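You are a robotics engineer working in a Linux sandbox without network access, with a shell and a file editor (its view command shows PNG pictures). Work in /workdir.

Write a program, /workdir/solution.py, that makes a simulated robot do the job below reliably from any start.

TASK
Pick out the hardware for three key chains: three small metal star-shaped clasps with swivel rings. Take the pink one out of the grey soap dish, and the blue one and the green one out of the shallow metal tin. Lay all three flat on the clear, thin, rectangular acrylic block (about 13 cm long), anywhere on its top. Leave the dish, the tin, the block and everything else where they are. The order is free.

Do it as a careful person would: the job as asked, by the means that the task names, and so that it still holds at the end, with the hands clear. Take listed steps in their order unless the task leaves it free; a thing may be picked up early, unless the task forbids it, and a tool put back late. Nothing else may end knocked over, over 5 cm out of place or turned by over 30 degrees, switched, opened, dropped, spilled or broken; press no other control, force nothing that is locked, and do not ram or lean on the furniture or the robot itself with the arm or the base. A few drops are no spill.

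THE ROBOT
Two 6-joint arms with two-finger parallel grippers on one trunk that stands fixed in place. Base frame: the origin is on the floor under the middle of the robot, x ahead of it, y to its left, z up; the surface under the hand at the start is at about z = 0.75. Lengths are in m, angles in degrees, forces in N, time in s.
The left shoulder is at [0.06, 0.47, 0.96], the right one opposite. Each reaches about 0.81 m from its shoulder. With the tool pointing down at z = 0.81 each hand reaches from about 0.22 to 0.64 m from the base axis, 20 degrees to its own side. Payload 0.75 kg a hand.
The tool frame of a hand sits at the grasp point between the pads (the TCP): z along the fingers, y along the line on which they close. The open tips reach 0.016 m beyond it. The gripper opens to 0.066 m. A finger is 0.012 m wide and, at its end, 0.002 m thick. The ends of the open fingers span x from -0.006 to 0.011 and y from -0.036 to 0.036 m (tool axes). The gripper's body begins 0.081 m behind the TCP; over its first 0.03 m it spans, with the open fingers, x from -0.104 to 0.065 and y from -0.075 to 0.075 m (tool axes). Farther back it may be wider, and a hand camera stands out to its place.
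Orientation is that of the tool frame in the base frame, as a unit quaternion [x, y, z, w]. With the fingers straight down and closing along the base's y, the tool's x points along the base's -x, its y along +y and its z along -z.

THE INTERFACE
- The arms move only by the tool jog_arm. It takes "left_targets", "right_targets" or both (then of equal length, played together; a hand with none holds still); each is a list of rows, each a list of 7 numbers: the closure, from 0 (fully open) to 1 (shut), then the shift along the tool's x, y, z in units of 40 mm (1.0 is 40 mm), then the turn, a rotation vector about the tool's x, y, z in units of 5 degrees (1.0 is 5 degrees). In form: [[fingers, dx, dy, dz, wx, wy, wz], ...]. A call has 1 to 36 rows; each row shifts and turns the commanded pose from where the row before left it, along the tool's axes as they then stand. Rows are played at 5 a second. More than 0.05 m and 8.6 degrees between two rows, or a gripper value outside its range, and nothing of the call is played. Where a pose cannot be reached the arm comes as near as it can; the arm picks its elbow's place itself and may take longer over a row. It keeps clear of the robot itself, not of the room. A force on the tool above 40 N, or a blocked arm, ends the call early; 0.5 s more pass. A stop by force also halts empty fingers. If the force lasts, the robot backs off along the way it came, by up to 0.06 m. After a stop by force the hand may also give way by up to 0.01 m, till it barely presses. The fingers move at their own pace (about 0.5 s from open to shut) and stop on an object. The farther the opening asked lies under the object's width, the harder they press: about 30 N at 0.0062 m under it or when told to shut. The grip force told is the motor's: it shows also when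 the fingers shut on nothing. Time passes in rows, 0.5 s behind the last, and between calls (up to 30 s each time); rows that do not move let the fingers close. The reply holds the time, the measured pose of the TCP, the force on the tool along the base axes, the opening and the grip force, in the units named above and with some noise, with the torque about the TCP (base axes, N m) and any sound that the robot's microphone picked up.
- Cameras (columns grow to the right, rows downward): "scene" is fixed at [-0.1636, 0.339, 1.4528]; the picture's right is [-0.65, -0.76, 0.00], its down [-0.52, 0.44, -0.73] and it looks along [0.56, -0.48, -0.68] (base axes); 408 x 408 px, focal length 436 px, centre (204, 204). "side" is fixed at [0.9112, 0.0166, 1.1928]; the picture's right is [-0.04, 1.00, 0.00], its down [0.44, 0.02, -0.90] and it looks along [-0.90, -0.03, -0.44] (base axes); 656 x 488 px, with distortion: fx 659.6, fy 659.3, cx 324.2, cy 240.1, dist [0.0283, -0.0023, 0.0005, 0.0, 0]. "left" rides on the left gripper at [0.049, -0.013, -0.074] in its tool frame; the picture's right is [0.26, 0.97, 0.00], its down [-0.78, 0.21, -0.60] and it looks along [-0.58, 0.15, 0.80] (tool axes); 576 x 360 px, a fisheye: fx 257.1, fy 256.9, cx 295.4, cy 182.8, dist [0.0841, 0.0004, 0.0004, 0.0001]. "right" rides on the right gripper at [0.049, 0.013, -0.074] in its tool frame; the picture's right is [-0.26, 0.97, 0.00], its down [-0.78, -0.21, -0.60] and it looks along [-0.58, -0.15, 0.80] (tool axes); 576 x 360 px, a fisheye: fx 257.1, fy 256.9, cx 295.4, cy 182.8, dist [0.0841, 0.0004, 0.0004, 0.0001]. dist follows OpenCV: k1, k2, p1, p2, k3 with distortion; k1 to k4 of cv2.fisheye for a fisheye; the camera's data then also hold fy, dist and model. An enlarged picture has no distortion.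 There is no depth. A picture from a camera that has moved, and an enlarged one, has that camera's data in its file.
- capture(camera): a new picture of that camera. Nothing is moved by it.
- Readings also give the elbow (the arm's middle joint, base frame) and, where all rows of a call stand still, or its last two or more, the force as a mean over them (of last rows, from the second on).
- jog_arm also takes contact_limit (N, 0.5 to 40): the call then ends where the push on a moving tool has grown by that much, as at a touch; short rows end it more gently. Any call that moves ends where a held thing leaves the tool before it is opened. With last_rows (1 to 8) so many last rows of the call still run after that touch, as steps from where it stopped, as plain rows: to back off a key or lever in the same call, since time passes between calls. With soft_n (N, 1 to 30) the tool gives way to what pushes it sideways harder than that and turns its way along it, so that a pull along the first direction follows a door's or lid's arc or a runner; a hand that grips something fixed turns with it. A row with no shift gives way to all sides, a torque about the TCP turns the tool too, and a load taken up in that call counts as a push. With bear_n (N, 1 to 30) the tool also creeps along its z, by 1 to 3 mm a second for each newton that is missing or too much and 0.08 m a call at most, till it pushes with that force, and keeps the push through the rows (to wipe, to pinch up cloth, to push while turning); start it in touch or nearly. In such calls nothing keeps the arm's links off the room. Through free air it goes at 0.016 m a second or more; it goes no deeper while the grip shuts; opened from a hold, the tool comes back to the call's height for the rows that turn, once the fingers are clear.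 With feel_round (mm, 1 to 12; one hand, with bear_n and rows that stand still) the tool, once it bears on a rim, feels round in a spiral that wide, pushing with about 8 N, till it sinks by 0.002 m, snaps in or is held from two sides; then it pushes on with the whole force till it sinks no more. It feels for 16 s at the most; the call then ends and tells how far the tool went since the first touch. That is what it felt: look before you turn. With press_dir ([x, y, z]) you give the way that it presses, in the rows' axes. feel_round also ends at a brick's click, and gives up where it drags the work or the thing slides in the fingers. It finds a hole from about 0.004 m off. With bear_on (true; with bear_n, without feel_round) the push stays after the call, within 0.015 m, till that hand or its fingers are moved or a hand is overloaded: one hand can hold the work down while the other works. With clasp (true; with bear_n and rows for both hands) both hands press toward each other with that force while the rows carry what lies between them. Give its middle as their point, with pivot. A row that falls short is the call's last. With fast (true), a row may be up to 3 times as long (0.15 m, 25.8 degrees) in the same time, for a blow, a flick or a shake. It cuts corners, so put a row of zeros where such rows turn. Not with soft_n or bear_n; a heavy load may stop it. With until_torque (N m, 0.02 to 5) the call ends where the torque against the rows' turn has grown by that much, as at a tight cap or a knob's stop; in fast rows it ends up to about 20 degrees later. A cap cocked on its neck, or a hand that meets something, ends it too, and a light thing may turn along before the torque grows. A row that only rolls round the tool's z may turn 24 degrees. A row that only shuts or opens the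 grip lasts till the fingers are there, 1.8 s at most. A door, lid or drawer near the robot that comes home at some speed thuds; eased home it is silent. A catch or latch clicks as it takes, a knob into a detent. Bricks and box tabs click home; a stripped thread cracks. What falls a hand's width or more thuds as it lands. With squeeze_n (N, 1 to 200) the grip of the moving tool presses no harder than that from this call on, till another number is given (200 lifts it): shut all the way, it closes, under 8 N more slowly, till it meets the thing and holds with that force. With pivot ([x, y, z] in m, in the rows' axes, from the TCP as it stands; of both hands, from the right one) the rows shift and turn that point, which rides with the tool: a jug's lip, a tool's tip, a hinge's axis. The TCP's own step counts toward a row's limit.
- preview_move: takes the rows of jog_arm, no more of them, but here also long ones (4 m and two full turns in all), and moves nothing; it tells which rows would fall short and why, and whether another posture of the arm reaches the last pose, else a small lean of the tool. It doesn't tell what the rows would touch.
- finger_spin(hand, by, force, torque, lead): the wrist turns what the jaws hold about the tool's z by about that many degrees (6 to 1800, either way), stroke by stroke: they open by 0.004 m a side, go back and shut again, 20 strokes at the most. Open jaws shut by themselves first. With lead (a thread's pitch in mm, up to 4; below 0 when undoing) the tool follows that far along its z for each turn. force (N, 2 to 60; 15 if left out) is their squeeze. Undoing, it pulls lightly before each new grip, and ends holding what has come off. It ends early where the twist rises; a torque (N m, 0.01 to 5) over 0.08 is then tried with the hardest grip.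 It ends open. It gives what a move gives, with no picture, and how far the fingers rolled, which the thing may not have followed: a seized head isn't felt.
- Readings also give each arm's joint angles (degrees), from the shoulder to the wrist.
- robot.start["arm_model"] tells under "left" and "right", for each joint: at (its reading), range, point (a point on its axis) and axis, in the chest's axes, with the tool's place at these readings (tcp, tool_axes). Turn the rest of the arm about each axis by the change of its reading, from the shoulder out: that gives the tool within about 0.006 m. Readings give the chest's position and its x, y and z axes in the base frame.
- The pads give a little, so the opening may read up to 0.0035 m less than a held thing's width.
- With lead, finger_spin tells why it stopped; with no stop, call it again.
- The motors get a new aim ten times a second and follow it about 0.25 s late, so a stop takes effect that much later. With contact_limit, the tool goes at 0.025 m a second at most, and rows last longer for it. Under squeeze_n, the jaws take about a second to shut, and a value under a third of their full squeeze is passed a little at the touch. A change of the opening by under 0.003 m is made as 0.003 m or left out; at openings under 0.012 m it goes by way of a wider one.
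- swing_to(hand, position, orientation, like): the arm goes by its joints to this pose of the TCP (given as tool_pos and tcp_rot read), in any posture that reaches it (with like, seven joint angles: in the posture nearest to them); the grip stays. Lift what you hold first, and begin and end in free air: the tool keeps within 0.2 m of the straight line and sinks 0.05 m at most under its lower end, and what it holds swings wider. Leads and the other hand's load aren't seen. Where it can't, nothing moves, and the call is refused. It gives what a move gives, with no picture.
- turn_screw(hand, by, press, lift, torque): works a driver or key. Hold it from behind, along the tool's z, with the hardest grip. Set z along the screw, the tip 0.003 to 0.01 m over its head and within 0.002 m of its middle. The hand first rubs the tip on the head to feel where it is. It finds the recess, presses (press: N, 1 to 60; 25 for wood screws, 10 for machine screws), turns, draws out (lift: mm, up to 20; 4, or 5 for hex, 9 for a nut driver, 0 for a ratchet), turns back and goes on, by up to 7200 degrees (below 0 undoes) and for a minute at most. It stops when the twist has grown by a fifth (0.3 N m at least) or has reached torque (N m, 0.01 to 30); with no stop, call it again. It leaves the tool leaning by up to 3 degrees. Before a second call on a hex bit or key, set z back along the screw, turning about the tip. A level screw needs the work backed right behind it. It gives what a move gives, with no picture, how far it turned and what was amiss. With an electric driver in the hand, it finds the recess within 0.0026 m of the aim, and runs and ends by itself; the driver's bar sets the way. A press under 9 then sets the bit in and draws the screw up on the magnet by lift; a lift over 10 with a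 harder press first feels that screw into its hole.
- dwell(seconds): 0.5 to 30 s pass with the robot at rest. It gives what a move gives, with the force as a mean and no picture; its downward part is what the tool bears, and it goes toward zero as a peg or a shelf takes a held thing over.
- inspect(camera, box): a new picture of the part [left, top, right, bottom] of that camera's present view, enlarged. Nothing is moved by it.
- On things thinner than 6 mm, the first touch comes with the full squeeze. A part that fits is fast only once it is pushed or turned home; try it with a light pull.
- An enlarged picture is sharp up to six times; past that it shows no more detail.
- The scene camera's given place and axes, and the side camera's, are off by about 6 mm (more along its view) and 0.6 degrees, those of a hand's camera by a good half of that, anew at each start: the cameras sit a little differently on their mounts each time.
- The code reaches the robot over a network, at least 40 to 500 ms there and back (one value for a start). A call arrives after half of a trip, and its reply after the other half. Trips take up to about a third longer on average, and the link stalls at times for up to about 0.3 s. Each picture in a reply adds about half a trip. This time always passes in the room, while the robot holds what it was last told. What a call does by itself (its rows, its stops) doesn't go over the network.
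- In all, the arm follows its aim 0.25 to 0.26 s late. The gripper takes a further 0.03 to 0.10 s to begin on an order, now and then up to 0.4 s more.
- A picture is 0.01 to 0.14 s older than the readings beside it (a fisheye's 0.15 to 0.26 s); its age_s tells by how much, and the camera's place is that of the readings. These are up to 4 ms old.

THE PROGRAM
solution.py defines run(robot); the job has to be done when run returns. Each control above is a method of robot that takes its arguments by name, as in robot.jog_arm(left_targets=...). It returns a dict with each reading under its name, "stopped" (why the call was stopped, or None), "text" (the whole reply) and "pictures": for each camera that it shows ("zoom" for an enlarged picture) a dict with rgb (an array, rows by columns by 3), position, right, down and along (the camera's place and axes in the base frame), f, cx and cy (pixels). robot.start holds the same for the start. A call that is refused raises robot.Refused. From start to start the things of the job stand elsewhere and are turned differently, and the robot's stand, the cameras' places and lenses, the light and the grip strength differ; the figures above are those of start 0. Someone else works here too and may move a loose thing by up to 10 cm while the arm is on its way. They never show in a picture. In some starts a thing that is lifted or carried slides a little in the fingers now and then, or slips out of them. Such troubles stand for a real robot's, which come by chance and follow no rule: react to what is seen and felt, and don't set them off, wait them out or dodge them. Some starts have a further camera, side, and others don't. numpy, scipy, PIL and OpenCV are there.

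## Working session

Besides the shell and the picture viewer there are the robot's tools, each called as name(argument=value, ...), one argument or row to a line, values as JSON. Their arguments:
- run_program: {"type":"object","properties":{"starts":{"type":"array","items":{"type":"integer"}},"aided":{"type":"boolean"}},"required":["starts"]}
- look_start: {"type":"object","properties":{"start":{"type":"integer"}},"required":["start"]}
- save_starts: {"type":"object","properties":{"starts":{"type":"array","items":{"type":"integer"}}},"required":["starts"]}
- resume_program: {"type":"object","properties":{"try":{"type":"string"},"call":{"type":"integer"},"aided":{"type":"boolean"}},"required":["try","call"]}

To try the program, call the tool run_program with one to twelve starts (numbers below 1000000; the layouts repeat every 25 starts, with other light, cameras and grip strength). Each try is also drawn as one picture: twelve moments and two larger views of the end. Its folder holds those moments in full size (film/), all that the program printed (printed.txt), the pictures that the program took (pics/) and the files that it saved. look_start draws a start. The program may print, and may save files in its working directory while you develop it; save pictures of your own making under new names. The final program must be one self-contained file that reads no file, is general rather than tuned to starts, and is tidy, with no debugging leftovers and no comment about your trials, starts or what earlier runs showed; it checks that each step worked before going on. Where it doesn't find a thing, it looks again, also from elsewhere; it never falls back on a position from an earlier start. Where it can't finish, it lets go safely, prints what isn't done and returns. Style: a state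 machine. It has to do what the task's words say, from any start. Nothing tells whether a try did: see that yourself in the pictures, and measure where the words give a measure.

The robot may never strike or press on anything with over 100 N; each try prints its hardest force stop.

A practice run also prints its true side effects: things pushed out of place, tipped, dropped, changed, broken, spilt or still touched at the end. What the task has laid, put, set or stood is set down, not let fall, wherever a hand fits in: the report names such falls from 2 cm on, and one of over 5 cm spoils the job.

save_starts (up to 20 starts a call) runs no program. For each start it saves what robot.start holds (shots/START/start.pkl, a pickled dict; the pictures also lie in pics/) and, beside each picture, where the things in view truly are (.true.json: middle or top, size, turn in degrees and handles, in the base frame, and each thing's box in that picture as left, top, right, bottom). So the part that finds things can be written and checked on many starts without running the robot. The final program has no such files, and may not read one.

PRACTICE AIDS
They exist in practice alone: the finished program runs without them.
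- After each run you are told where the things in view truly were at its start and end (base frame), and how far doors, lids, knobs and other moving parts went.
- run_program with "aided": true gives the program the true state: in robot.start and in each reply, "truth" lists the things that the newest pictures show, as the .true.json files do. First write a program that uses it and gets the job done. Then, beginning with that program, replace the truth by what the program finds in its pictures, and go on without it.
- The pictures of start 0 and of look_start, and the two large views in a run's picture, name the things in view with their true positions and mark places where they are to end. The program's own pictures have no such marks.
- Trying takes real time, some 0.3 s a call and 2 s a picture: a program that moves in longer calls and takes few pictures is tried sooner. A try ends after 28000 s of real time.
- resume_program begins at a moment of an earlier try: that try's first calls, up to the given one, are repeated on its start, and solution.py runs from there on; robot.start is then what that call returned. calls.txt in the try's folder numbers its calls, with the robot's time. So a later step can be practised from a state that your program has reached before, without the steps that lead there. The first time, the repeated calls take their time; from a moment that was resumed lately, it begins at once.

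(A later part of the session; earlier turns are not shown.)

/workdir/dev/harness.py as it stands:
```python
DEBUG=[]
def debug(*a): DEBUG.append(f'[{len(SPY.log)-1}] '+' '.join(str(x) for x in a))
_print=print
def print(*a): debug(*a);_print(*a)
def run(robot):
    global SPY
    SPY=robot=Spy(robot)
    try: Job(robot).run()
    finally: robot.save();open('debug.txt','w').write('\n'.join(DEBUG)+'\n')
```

```bash
cd /workdir; wc -l src/*.py dev/*.py; cat dev/build.sh; cat src/a_head.py
```

```text
   198 src/a_head.py
   156 src/b_clasp.py
    70 src/c_block.py
   205 src/d_arm.py
   418 src/e_job.py
    20 dev/aid1.py
    76 dev/ba.py
    21 dev/bdata.py
    41 dev/cam.py
    17 dev/exp2.py
    22 dev/exp3.py
    19 dev/exp4.py
    49 dev/exp5.py
    37 dev/explib.py
    26 dev/fing.py
    55 dev/fing2.py
    16 dev/grips.py
     9 dev/harness.py
    20 dev/lag.py
    15 dev/mont.py
    47 dev/mv.py
    27 dev/mv2.py
    10 dev/plot.py
    32 dev/replay.py
    38 dev/shapefit.py
    14 dev/show.py
    16 dev/spy.py
    80 dev/star.py
    11 dev/summ.py
    13 dev/t1.py
    14 dev/t2.py
     8 dev/t3.py
    17 dev/t4.py
    23 dev/t5.py
    26 dev/t6.py
    16 dev/t7.py
     9 dev/t8.py
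    13 dev/t9.py
    18 dev/tb.py
    26 dev/tb2.py
    25 dev/tg.py
    10 dev/tg2.py
    23 dev/tp.py
    15 dev/trace.py
    23 dev/tv.py
    14 dev/tv2.py
    14 dev/tv3.py
   969 dev/v010.py
  3041 total
#!/bin/bash
cd /workdir
if [ "$1" = final ]; then
  cat src/a_head.py src/b_clasp.py src/c_block.py src/d_arm.py src/e_job.py | grep -v 'debug(' | sed 's/met = arm.touch_down/arm.touch_down/' > solution.py
else
  cat src/a_head.py src/b_clasp.py src/c_block.py src/d_arm.py src/e_job.py dev/spy.py dev/harness.py > solution.py
fi
python3 -m py_compile solution.py && rm -rf __pycache__ && wc solution.py
"""Lay the pink, blue and green star clasps flat on the clear acrylic block.

The arms are soft and their readings are off by some millimetres and degrees, so each
fine move is steered by the hand's own camera, which is calibrated on the fingertips.
Lengths are in metres and angles in radians unless a name or a comment says otherwise.
"""
from dataclasses import dataclass

import cv2
import numpy as np
from scipy.ndimage import map_coordinates
from scipy.optimize import least_squares
from scipy.spatial.transform import Rotation

MM = 0.001
DEG = np.pi / 180
UP = np.array([0.0, 0.0, 1.0])

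TABLE_Z = 0.75
BLOCK_HALF = np.array([62.0, 24.5]) * MM
BLOCK_HEIGHT = 9 * MM
WIRE_RADIUS = 1.3 * MM

FULL_OPENING = 0.066
FINGER_END = np.array([3.2, 0.0, 16.0]) * MM     # midway between the fingers' ends, tool frame
FINGER_HALF_WIDTH = 4.8 * MM
FINGERS_DOWN = Rotation.from_quat([0, 1, 0, 0])

ORDER = ("blue", "green", "pink")
MAX_TRIES = 9                   # for each clasp
GOOD_LIKENESS = 0.62
TRAVEL_Z = TABLE_Z + 0.22       # the fingers' ends pass over everything at this height
GRIP_GAP = 5.5 * MM             # beside the star before closing, on each side
RELEASE_GAP = 3.5 * MM
LEAST_HOLD = 10 * MM            # narrower than this, the fingers hold nothing or a mere wire
SQUEEZE = 12                    # N
CARRY_HEIGHT = 28 * MM          # just over the rims, so that a clasp that slips does not fall far

# Spots on the table to look at, each with a turn of the hand; those near the robot come first.
LOOKOUTS = [(np.array([x, y]), yaw * DEG)
            for x, yaw in ((0.32, 0), (0.45, 0), (0.3, 180)) for y in (0.18, -0.18, 0.0, 0.36, -0.36)]


# ---------------------------------------------------------------- geometry

def wrap(angle):
    return (angle + np.pi) % (2 * np.pi) - np.pi


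def heading(angle):
    return np.array([np.cos(angle), np.sin(angle), 0.0])


def bearing(vector):
    return np.arctan2(vector[1], vector[0])


def turned(yaw):
    return Rotation.from_rotvec(yaw * UP)


def tool_yaw(rotation):
    """The turn of a downward tool about the vertical."""
    x, y, z, w = (rotation * FINGERS_DOWN.inv()).as_quat()
    return wrap(2 * np.arctan2(z, w))


def flat(points):
    """Points of the xy plane as points in space."""
    return np.insert(np.asarray(points, float), 2, 0.0, axis=-1)


def sample(image, pixels):
    return map_coordinates(image, [pixels[..., 1], pixels[..., 0]], order=1, mode="nearest")


def blur(image, sigma):
    return cv2.GaussianBlur(image.astype(np.float32), (0, 0), sigma)


@dataclass
class Pose:
    """A frame in space; for a clasp or the block, z is the normal of its flat side."""
    rot: Rotation
    pos: np.ndarray

    def __mul__(self, other):
        return Pose(self.rot * other.rot, self.apply(other.pos))

    def apply(self, points):
        return np.asarray(points) @ self.rot.as_matrix().T + self.pos

    def inv(self):
        return Pose(self.rot.inv(), -self.rot.inv().apply(self.pos))

    @property
    def yaw(self):
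        return bearing(self.rot.apply([1, 0, 0]))

    @property
    def face_down(self):
        return self.rot.apply(UP)[2] < 0


def lying(pos, yaw, face_down=False):
    return Pose(turned(yaw) * Rotation.from_rotvec([np.pi * face_down, 0, 0]), np.array(pos, float))


def camera_pose(picture):
    axes = np.array([picture["right"], picture["down"], picture["along"]], float)
    return Pose(Rotation.from_matrix(axes.T), np.array(picture["position"], float))


class View:
    """A picture and the pose of its camera."""

    def __init__(self, picture, camera):
        self.picture, self.camera, self.rgb = picture, camera, picture["rgb"]
        self.size = np.array(self.rgb.shape[1::-1])
        self.clear = np.ones(self.rgb.shape[:2], np.float32)     # 0 where a finger is in the way

    def project(self, points):
        local = (np.asarray(points) - self.camera.pos) @ self.camera.rot.as_matrix()
        side, depth = local[..., :2], local[..., 2:]
        if self.picture.get("model") == "fisheye":
            radius = np.linalg.norm(side, axis=-1, keepdims=True) + 1e-12
            angle = np.arctan2(radius, depth)
            side = side / radius * angle * np.polyval([*self.picture["dist"][::-1], 1], angle ** 2)
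        else:
            side = side / np.maximum(depth, 1e-6)
        focal = [self.picture["f"], self.picture.get("fy", self.picture["f"])]
        return side * focal + [self.picture["cx"], self.picture["cy"]]

    def shows(self, pixels):
        return np.all((pixels >= 0) & (pixels <= self.size - 1), axis=-1)

    def hide(self, corners):
        cv2.fillConvexPoly(self.clear, cv2.convexHull(np.round(self.project(corners)).astype(np.int32)), 0)

    def pixels_per_metre(self, point):
        return self.picture["f"] / np.linalg.norm(point - self.camera.pos)

    def plan_pixels(self, plane, half, step):
        """Pixels of a square grid about a plane's origin; columns follow its x, rows its y."""
        ticks = np.arange(-round(half / step), round(half / step) + 1) * step
        return self.project(plane.apply(flat(np.stack(np.meshgrid(ticks, ticks), -1)))).astype(np.float32)


def onto_plane(view, pose, height):
    """A flat thing's pose, moved along its line of sight to a known height."""
    ray = pose.pos - view.camera.pos
    return lying(view.camera.pos + ray * (height - view.camera.pos[2]) / ray[2], pose.yaw, pose.face_down)


# ---------------------------------------------------------------- fingertips

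def finger_outline(opening, side, length):
    """The corners of a finger's outline as the hand camera sees it, up to a length from its end."""
    middle = FINGER_END + [0, side * (opening / 2 - 0.2 * MM), 0]
    near, far = middle + [FINGER_HALF_WIDTH, 0, 0], middle - [FINGER_HALF_WIDTH, 0, 0]
    outer = near + [0, side * 2.5 * MM, 0]
    return np.array([far + length * np.array([-0.358, side * 0.1, -1]), far, near,
                     outer, outer + length * np.array([0.2, side * 0.425, -1])])


def finger_edges(opening):
    """Points on the fingers' outline, with its direction there and their side."""
    points, directions, sides = [], [], []
    for side in (-1, 1):
        corners = finger_outline(opening, side, 12 * MM)
        for a, b in corners[[[0, 1], [1, 2], [3, 4]]]:
            for share in np.linspace(0.12, 0.88, 8):
                points.append(a + (b - a) * share)
                directions.append(b - a)
                sides.append(side)
    return np.array(points), np.array(directions), np.array(sides)


def fit_fingers(view, opening):
    """How far the fingers seem shifted in a view given in the tool frame, and how well they stand out."""
    light = np.log(blur(view.rgb.mean(2), 0.7) + 20)
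    points, directions, sides = finger_edges(opening)
    along = view.project(points + 1e-3 * directions) - view.project(points)
    outward = along[:, ::-1] * [1, -1] * (sides / np.linalg.norm(along, axis=1))[:, None]
    shifts = np.mgrid[-9:9.1:0.5, -9:9.1:0.5, -9:9.1:1.5].reshape(3, -1).T * MM

    def contrast(pixels):
        return sample(light, pixels + 3 * outward) - sample(light, pixels - 3 * outward)

    shift = shifts[np.clip(contrast(view.project(points + shifts[:, None])), -0.8, 0.8).mean(1).argmax()]
    for reach in (6, 4, 3):
        pixels, steps = view.project(points + shift), np.arange(-reach, reach, 0.25)
        profiles = sample(light, pixels[:, None] + outward[:, None] * steps[:, None])
        edges = pixels + outward * steps[np.gradient(profiles, axis=1).argmax(1), None]
        shift = least_squares(lambda s: ((view.project(points + s) - edges) * outward).sum(1),
                              shift, loss="cauchy", x_scale=MM).x
    return shift, np.percentile(contrast(view.project(points + shift)), 15)
```

```bash
cd /workdir; cat src/b_clasp.py src/c_block.py
```

```text
# ---------------------------------------------------------------- clasps

class Grip:
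    """A way to take a clasp: the fingers' middle, the direction of their closing and the width between them."""

    def __init__(self, middle, degrees, width):
        self.pose, self.width = lying(flat(middle) * MM, degrees * DEG), width * MM


class Shape:
    """The outline of a clasp, given in mm with the star's middle at the origin and the ring toward +x.

    Its grips go from a notch of the star to the tip opposite, or lengthwise; the first is the surest.
    """
    STEP = 0.25 * MM
    HALF = 35 * MM

    def __init__(self, frame, gate, barrel, ring, grips):
        circle = [ring + 5.6 * heading(a)[:2] for a in np.linspace(0, 2 * np.pi, 25)]
        ticks = np.arange(-140, 141) * self.STEP
        grid = np.stack(np.meshgrid(ticks, ticks), -1)
        gap = np.full(grid.shape[:2], np.inf)
        for line, radius in ((frame, 1.25), (gate, 1.0), (barrel, 2.1), (circle, 0.95)):
            line = np.array(line, float) * MM
            for a, b in zip(line, line[1:]):
                share = np.clip((grid - a) @ (b - a) / ((b - a) @ (b - a)), 0, 1)
                gap = np.minimum(gap, np.linalg.norm(grid - a - share[..., None] * (b - a), axis=-1) - radius * MM)
        self.mask = np.clip(0.5 - gap / self.STEP, 0, 1).astype(np.float32)
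        near = (gap < 2 * MM)[::2, ::2]
        self.points = flat(grid[::2, ::2][near])
        self.cover = blur(self.mask, 2.4)[::2, ::2][near]
        self.wire = self.points[self.cover > 0.7]
        self.hull = flat(cv2.convexHull(grid[gap < 0].astype(np.float32))[:, 0])
        self.grips = grips

    def covers(self, points):
        """For points in the clasp's frame, 1 on its wire and 0 beside it."""
        return sample(self.mask, (points + self.HALF) / self.STEP)


def star_corner(index):
    return (6.8 if index % 2 else 13.1) * heading(36 * DEG * index)[:2]


LARGE = Shape(frame=[star_corner(i) for i in range(-1, 8)] + [star_corner(i) for i in range(6, -1, -1)] + [(20, 0)],
              gate=[star_corner(i) for i in (7, 8, 9)], barrel=[(20.5, 0), (23, 0)], ring=(25.1, 0),
              grips=[Grip((-1.5, -1.1), 36, 24.9), Grip((-1.5, 1.1), 144, 24.9),
                     Grip((0.6, 1.8), 72, 24.9), Grip((10.9, 0), 0, 41.6)])
SMALL = Shape(frame=[(-3.3, 7.7), (-3.9, 2.4), (-10.8, 0.4), (-3.9, -2.6), (-3.6, -10.2), (1.6, -4.8),
                     (8.8, -6.8), (5.5, -1.0), (9.2, 5.8)],
              gate=[(9.2, 6.0), (2.5, 5.9), (-2.5, 7.7)], barrel=[(9, -0.6), (12.8, 0)], ring=(15.5, 0.4),
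              grips=[Grip((0, 0), 105, 19), Grip((5, 0.4), 0, 34), Grip((-0.5, -2), 70, 19.5)])
SHAPES = {"pink": LARGE, "blue": SMALL, "green": LARGE}


def tint(rgb, colour):
    """How much more of a colour each pixel has than the picture's bright background."""
    light = blur(rgb, 0.8) + 1
    level = light.mean(2)
    white = np.median((light / level[..., None])[level >= np.median(level)], axis=0)
    red, green, blue = np.moveaxis(light / white / 160, 2, 0)
    if colour == "pink":
        return np.minimum(red - green, 2.5 * (blue - green) + 0.1)
    if colour == "green":
        return np.minimum(green - red, 1.3 * (green - blue))
    return np.minimum(blue - red, 4 * (blue - green) + 0.05)


def set_apart(rgb, wire_pixels, other_pixels):
    """A picture that is 1 on a wire and 0 around it, by the blend of colours that parts them best here."""
    light = blur(rgb, 0.8)
    wire, other = (light[tuple(np.round(pixels).astype(int).T[::-1])] for pixels in (wire_pixels, other_pixels))
    blend = np.linalg.solve(np.cov(wire.T) + np.cov(other.T) + 9 * np.eye(3), wire.mean(0) - other.mean(0))
    low, high = np.median(other @ blend), np.median(wire @ blend)
    return (light @ blend - low) / max(high - low, 1e-6)


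def fit_clasp(view, colouring, shape, guess):
    """Refine a clasp's pose, first on its tint and then free of its reflection. Gives pose and likeness, 1 at best."""
    ray = guess.pos - view.camera.pos
    ray /= np.linalg.norm(ray)
    scale = view.pixels_per_metre(guess.pos)

    def pose(x):
        return Pose(Rotation.from_rotvec(x[3:6]) * guess.rot, guess.pos + x[:3])

    x = np.array([0, 0, 0, 0, 0, 0, 1.0, 0])
    for softness, by_tint in ((1.0 * MM, True), (0.7 * MM, False), (0.5 * MM, False)):
        pixels = view.project(pose(x).apply(shape.points))
        shown = view.shows(pixels) & (sample(view.clear, pixels) > 0.99)
        points, pixels, cover = shape.points[shown], pixels[shown], shape.cover[shown]
        if shown.mean() < 0.35:
            return guess, 0.0
        level = np.percentile(sample(colouring, pixels[cover > 0.8]), 70)
        if by_tint:
            wire = colouring / max(level, 0.1)
        elif level > 0.04:
            wire = set_apart(view.rgb, pixels[cover > 0.8], pixels[cover < 0.1])
        else:
            return guess, 0.0
        wire = blur(np.clip((wire - 0.25) / 0.5, 0, 1), softness * scale)

        def misfit(x):
            seen = sample(wire, view.project(pose(x).apply(points)))
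            return np.r_[seen - x[6] * cover - x[7], x[3:5] / (5 * DEG), x[:3] @ ray / 0.02, 15 * (x[6] - 0.9)]

        x = least_squares(misfit, x, x_scale=[MM] * 3 + [0.05] * 5, max_nfev=15, ftol=1e-3).x
    seen = sample(wire, view.project(pose(x).apply(points)))
    return pose(x), np.corrcoef(seen, cover)[0, 1] * shown.mean() ** 0.25 if seen.std() > 0.05 else 0.0


def find_clasp(view, colour, near, reach, like=None):
    """The best match for a clasp within reach of a point, and its likeness.

    It may lie any way round and either side up, unless a pose is given that it must be like.
    """
    shape, colouring, step = SHAPES[colour], tint(view.rgb, colour), 0.75 * MM
    pixels = view.plan_pixels(lying(near, 0), reach + Shape.HALF, step)
    plan = cv2.remap(np.clip(colouring / 0.3, 0, 1), pixels, None, cv2.INTER_LINEAR)
    plan = blur(plan, 1) - blur(plan, 4)
    mask, side = blur(shape.mask, 3), 2 * round(Shape.HALF / step) + 1
    matches = []
    for face_down in [like.face_down] if like else [False, True]:
        for yaw in like.yaw + np.arange(-40, 41, 8) * DEG if like else np.arange(0, 360, 8) * DEG:
            warp = lying(near, yaw, face_down).rot.as_matrix()[:2, :2] * Shape.STEP / step
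            template = cv2.warpAffine(mask, np.c_[warp, side // 2 - warp.sum(1) * (len(mask) // 2)], (side, side))
            _, score, _, spot = cv2.minMaxLoc(cv2.matchTemplate(plan, template, cv2.TM_CCORR))
            offset = flat(np.array(spot) + side // 2 - len(plan) // 2) * step
            matches.append((score, lying(near + offset, yaw, face_down)))
    guesses = []
    for _, guess in sorted(matches, key=lambda match: -match[0]):
        if len(guesses) < 4 and all(np.linalg.norm(guess.pos - other.pos) > 5 * MM
                                    or (guess.rot * other.rot.inv()).magnitude() > 20 * DEG for other in guesses):
            guesses.append(guess)
    fits = [fit_clasp(view, colouring, shape, guess) for guess in guesses + ([like] if like else [])]
    return max(fits, key=lambda fit: fit[1])


def crowding(view, shape, pose, grip):
    """How much the places for a grip's fingers differ from the floor under the clasp, as walls and things do."""
    light = np.log(blur(view.rgb, 1) + 20)

    def colours(points):
        pixels = view.project(pose.apply(points))
        return np.stack([sample(channel, pixels) for channel in np.moveaxis(light, 2, 0)], -1)

    floor = np.median(colours(shape.points[shape.cover < 0.05]), axis=0)
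    outward, across = np.mgrid[4:24, -6:7].reshape(2, -1) * MM
    worst = 0.0
    for side in (-1, 1):
        points = grip.pose.apply(flat(np.c_[side * (grip.width / 2 + outward), across]))
        free = np.linalg.norm(points[:, None] - shape.wire[::4], axis=-1).min(1) > 2.5 * MM
        weights = free * np.exp(-outward / 0.012)
        worst = max(worst, np.average(((colours(points) - floor) ** 2).sum(1), weights=weights))
    return np.sqrt(worst)


# ---------------------------------------------------------------- the block

def cloth_plan(view, plane, half):
    """A plan in millimetre steps: brightness, redness, and where it shows bare cloth or clear acrylic."""
    pixels = view.plan_pixels(plane, half, MM)
    light = cv2.remap(np.log(blur(view.rgb, 0.8) + 10), pixels, None, cv2.INTER_LINEAR)
    bright, hue = light.mean(2), light[..., ::2] - light[..., 1:2]
    bare = view.shows(pixels)
    bare &= bright > np.percentile(bright[bare], 85) - 0.45
    bare &= np.linalg.norm(blur(hue, 0.7) - np.median(hue[bare], axis=0), axis=-1) < 0.055
    return np.stack([bright, hue[..., 0], cv2.erode(bare.astype(np.float32), np.ones((3, 3)))], -1)


def upright_edges(plan):
    """Two signs of an acrylic edge along a plan's columns, each up to 1: a step in redness, and a thin line."""
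    bright, red, bare = np.moveaxis(plan, 2, 0).copy()
    inner = cv2.erode(bare, np.ones((1, 5)))

    def smooth(image, sigma):
        weight, total = (cv2.GaussianBlur(part, (0, 0), sigma, sigmaY=4) for part in (bare, image * bare))
        return total / (weight + 1e-6)

    def against_noise(signal, floor):
        return inner * signal / np.hypot(signal, max(4 * np.median(np.abs(signal[inner > 0.5])), floor))

    step = against_noise(np.gradient(smooth(red, 1.2) - smooth(red, 3.5), axis=1), 3e-4)
    line = against_noise(smooth(bright, 0.7) - smooth(bright, 1.6), 1e-3) ** 2
    return step, cv2.GaussianBlur(line, (3, 1), 1) - 0.3 * inner


def side_supports(plan, camera, half, offsets):
    """The length of edge seen on the two sides that lie across a plan's x axis, for each place of the block."""
    length, middle = 2 * round(half[1] - 3) + 1, len(plan) // 2
    step, line = (cv2.blur(sign, (1, length))[offsets + middle] * length for sign in upright_edges(plan))
    supports = []
    for side in (-1, 1):
        top = offsets + side * half[0]
        foot = top + side * np.maximum(side * (camera[0] - top), 0) * BLOCK_HEIGHT / (camera[2] * MM + BLOCK_HEIGHT)
        top, foot = (np.round(edge).astype(int) + middle for edge in (top, foot))
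        supports.append(-side * step[:, foot] + (line[:, top] + line[:, foot]) / 2)
    return np.array(supports)


def match_block(view, guess, reach, yaws, pull=0.0):
    """The best match for the block's top near a guess, and the length of edge (mm) seen on each of its sides.

    The pull, in mm of edge per mm squared, keeps it at the guess where the sides in view leave it free.
    """
    offsets = np.arange(-round(reach / MM), round(reach / MM) + 1)
    plan = cloth_plan(view, guess, reach + 0.075)
    best = (-np.inf,)
    for yaw in yaws:
        plane, middle = guess * lying([0, 0, 0], yaw), len(plan) // 2
        camera = plane.inv().apply(view.camera.pos) / MM
        square = cv2.warpAffine(plan, cv2.getRotationMatrix2D((middle, middle), yaw / DEG, 1), plan.shape[:2])
        ends = side_supports(square, camera, BLOCK_HALF / MM, offsets)
        flanks = side_supports(square.swapaxes(0, 1), camera[[1, 0, 2]], BLOCK_HALF[::-1] / MM, offsets)
        sides = np.concatenate([ends, flanks.swapaxes(1, 2)])
        score = 1.5 * sides[:2].sum(0) + sides[2:].sum(0) - pull * (offsets ** 2 + offsets[:, None] ** 2)
        row, column = np.unravel_index(score.argmax(), score.shape)
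        if score[row, column] > best[0]:
            best = score[row, column], plane * lying(flat(offsets[[column, row]]) * MM, 0), sides[:, row, column]
    return best[1:]


def shows_whole_block(sides):
    """Whether both flanks and an end were seen; the other end may jut over the table's edge."""
    return sides[:2].max() > 18 and sides[2:].min() > 25 and sides.sum() > 140
```

```bash
cd /workdir; cat src/d_arm.py; cat dev/spy.py dev/harness.py
```

```text
# ---------------------------------------------------------------- arms

class Trouble(Exception):
    """A step did not work; the state machine backs off and tries again."""


class Arm:
    """One arm with its hand camera. Targets are poses of the fingers' ends in the room."""
    ENDS = Pose(Rotation.identity(), FINGER_END)
    WRIST_REACH = 0.578         # from the shoulder, with some bend left in the elbow
    HAND_LENGTH = 0.216         # from the wrist to the fingers' ends

    def __init__(self, robot, side):
        self.robot, self.side, start = robot, side, robot.start
        self.shoulder = np.add(start["chest position"], start["arm_model"][side]["point"][1])
        self.outward = np.sign(self.shoulder[1])
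        self.lens = start["pictures"][side]
        self.take_readings(start)
        self.aim = self.reading
        self.mount = self.reading.inv() * camera_pose(self.lens)
        self.finger_shift, self.finger_contrast = np.zeros(3), 0.0
        self.skew = Rotation.identity()     # turns the orientation as read into the true one
        self.skew_known = False
        self.opening = FULL_OPENING
        self.sinking_lag = 8 * MM           # how far the hand stays above its command when sinking freely

    def take_readings(self, reply):
        self.reading = Pose(Rotation.from_quat(reply[self.side + "_tcp_rot"]),
                            np.array(reply[self.side + "_tool_pos"], float))
        self.width = reply[self.side + "_width"]

    @property
    def tool(self):
        return Pose(self.skew * self.reading.rot, self.reading.pos)

    @property
    def ends(self):
        return self.tool * self.ENDS

    @property
    def camera(self):
        return self.tool * Pose(self.mount.rot, self.mount.pos - self.finger_shift)

    @property
    def lag(self):
        return self.reading.pos[2] - self.aim.pos[2]

    def wrist_angle(self, yaw, pos):
        return wrap(yaw - bearing(pos - self.shoulder))

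    def wrist_allows(self, yaw, pos):
        return abs(self.wrist_angle(yaw - self.skew.as_rotvec()[2], pos)) < (160 if self.skew_known else 150) * DEG

    def lean_needed(self, pos):
        """How far the hand must lean for the wrist to stay in reach of the shoulder."""
        back = self.shoulder - pos
        span = np.linalg.norm(back)
        cosine = (span ** 2 + self.HAND_LENGTH ** 2 - self.WRIST_REACH ** 2) / (2 * span * self.HAND_LENGTH)
        return max(np.arccos(back[2] / span) - np.arccos(np.clip(cosine, -1, 1)), 0.0)

    def hinge(self, pos):
        return heading(bearing(pos - self.shoulder) - np.pi / 2)

    def target(self, pos, yaw):
        """Fingers down at a place, leaning outward only as far as the reach asks."""
        lean = Rotation.from_rotvec(self.lean_needed(pos) * self.hinge(pos))
        return Pose(lean * turned(yaw) * FINGERS_DOWN, np.array(pos, float))

    def drive(self, goal, hold=0, **options):
        """Take the commanded TCP pose to a goal, turning the way that the wrist allows."""
        begin, height = self.aim, self.reading.pos[2]
        spin = (self.wrist_angle(tool_yaw(goal.rot), goal.pos) - self.wrist_angle(tool_yaw(begin.rot), begin.pos)
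                + wrap(bearing(goal.pos - self.shoulder) - bearing(begin.pos - self.shoulder)))
        tip = (turned(-spin) * goal.rot * begin.rot.inv()).as_rotvec()
        count = int(max(np.linalg.norm(goal.pos - begin.pos) / 0.025, (abs(spin) + np.linalg.norm(tip)) / (8 * DEG))) + 1
        poses = [Pose(turned(share * spin) * Rotation.from_rotvec(share * tip) * begin.rot,
                      begin.pos + share * (goal.pos - begin.pos)) for share in np.linspace(0, 1, count + 1)]
        poses += [goal] * hold
        steps = [a.inv() * b for a, b in zip(poses, poses[1:])]
        rows = [np.r_[1 - self.opening / FULL_OPENING, step.pos / 0.04, step.rot.as_rotvec() / (5 * DEG)].tolist()
                for step in steps]
        for first in range(0, len(rows), 36):
            reply = self.robot.jog_arm(**{self.side + "_targets": rows[first:first + 36]}, **options)
            self.take_readings(reply)
            if reply["stopped"] or "out of reach" in reply["text"] or "would meet" in reply["text"]:
                self.aim = self.reading
                raise Trouble(f"the {self.side} arm was stopped: {reply['stopped'] or 'it cannot get there'}")
        self.aim = goal
        if height - self.reading.pos[2] > 0.06:
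            self.sinking_lag = max(self.lag, 8 * MM)

    def move(self, target, hold=0):
        """Command a pose; the soft arm comes to rest within about a centimetre of it."""
        tool = target * self.ENDS.inv()
        self.drive(Pose(self.skew.inv() * tool.rot, tool.pos), hold)

    def nudge(self, target, hold=0):
        """Add what is missing between the present pose and a target to the command."""
        tool = target * self.ENDS.inv()
        turn = self.skew.inv() * tool.rot * self.reading.rot.inv()
        self.drive(Pose(turn * self.aim.rot, self.aim.pos + tool.pos - self.reading.pos), hold)

    def settle(self, target, tolerance):
        """Work through the joints' friction until the hand is at a target; the height may be a little off."""
        for _ in range(8):
            miss = self.ends.pos - target.pos
            level = abs(miss[2]) < 3.5 * MM
            if (level and np.linalg.norm(miss[:2]) < tolerance
                    and (self.ends.rot * target.rot.inv()).magnitude() < 0.8 * DEG):
                break
            if self.lag > self.sinking_lag + 5 * MM:
                raise Trouble("the fingers have met something")
            self.nudge(Pose(target.rot, target.pos + level * miss[2] * UP))
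        self.drive(self.aim, hold=1)

    def swing(self, angle):
        """Raise the hand by the shoulder joint alone, which does not drag the fingers along a surface."""
        turn = Rotation.from_rotvec(angle * self.hinge(self.aim.pos))
        self.drive(Pose(turn, self.shoulder - turn.apply(self.shoulder)) * self.aim)

    def touch_down(self, target, beyond):
        """Sink to a target, and so far beyond it at most. Tells whether the hand came to rest on something."""
        free_lag, stalled = -np.inf, False
        for _ in range(30):
            height = self.ends.pos[2]
            if height < target.pos[2] - beyond:
                break
            step = np.clip((height - target.pos[2]) / 2, 1.5 * MM, 1.5 * MM if stalled else 5 * MM)
            if stalled:
                self.swing(-step / np.linalg.norm((self.aim.pos - self.shoulder)[:2]))
            else:
                self.nudge(Pose(target.rot, np.r_[target.pos[:2], height - step]))
            if height - self.ends.pos[2] > 0.55 * step:
                free_lag, stalled = max(self.lag, free_lag), False
            elif self.lag > self.sinking_lag + 4 * MM or (stalled and self.lag > free_lag + 2 * MM):
                return True
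            else:
                stalled = free_lag > -np.inf
        return False

    def lift_off(self):
        self.swing(3.5 * DEG)

    def grip(self, opening):
        """Move the fingers and wait until they rest. A stop only means that the clasp has settled in them."""
        self.opening = opening
        for _ in range(5):
            before = self.width
            try:
                self.drive(self.aim, hold=4, squeeze_n=SQUEEZE)
            except Trouble:
                continue
            if abs(self.width - before) < 0.3 * MM:
                break

    def enlarge(self, box):
        picture = self.robot.inspect(camera=self.side, box=[int(edge) for edge in box])["pictures"]["zoom"]
        self.reading = camera_pose(picture) * self.mount.inv()
        return picture

    def look(self, point, reach):
        """An enlarged view of the level square that reaches so far about a point."""
        wide = View(self.lens, self.camera)
        pixels = wide.plan_pixels(lying(point, tool_yaw(self.tool.rot)), reach, reach / 4).reshape(-1, 2)
        low, high = np.maximum(pixels.min(0), [60, 0]), np.minimum(pixels.max(0), wide.size - [60, 0])
        if np.any(high - low < 20):
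            raise Trouble("the place to look at is out of view")
        view = View(self.enlarge([*low, *high]), self.camera)
        for side in (-1, 1):
            view.hide(self.tool.apply(finger_outline(self.width, side, 0.04)))
        return view

    def calibrate_fingers(self):
        """Find where the camera truly sits relative to the open fingers."""
        wide = View(self.lens, self.mount)
        pixels = wide.project(finger_edges(self.width)[0])
        picture = self.enlarge([*(pixels.min(0) - 30), *(pixels.max(0) + 30)])
        shift, contrast = fit_fingers(View(picture, self.mount), self.width)
        if contrast > self.finger_contrast:
            self.finger_shift, self.finger_contrast = shift, contrast

    def calibrate_skew(self, sightings):
        """Find the error of the orientation readings from sightings of one still point.

        Each sighting holds the tool's reading and the point in the camera's frame. The arm's
        small shifts are read well, so only the right skew makes them all agree.
        """
        camera = Pose(self.mount.rot, self.mount.pos - self.finger_shift)
        before = self.skew

        def places(x):
            skew = Rotation.from_rotvec(x[:3]) * before
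            return np.array([(Pose(skew * tool.rot, tool.pos) * camera).apply(x[3] * point) for tool, point in sightings])

        def misfit(x):
            spread = places(x) - places(x).mean(0)
            return np.r_[spread.ravel() / (0.7 * MM), x[:3] / (6 * DEG), (x[3] - 1) / 0.01]

        fit = least_squares(misfit, [0, 0, 0, 1], x_scale=0.01)
        if np.abs(fit.fun[:-4]).max() > 5:
            raise Trouble("the clasp did not keep still")
        self.skew, self.skew_known = Rotation.from_rotvec(fit.x[:3]) * before, True
        return places(fit.x)[-1]


# ================= development harness
import pickle
class Spy:
    def __init__(s, robot):
        s.r = robot; s.start = robot.start; s.Refused = robot.Refused; s.log = [('start', {}, robot.start)]; s.truth = robot.start.get('truth')
    def __getattr__(s, name):
        def call(**kw):
            r = getattr(s.r, name)(**kw); s.log.append((name, kw, r))
            if r.get('truth'): s.truth = r['truth']
            return r
        return call
    def note(s, tag, **kw): s.log.append(('note', dict(kw, tag=tag), {}))
    def save(s): pickle.dump(s.log, open('log.pkl', 'wb'))
def mm(v): return np.round(np.array(v) * 1000, 1)
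def dg(r): return np.round(r.as_rotvec() / DEG, 1)
DEBUG=[]
def debug(*a): DEBUG.append(f'[{len(SPY.log)-1}] '+' '.join(str(x) for x in a))
_print=print
def print(*a): debug(*a);_print(*a)
def run(robot):
    global SPY
    SPY=robot=Spy(robot)
    try: Job(robot).run()
    finally: robot.save();open('debug.txt','w').write('\n'.join(DEBUG)+'\n')
```

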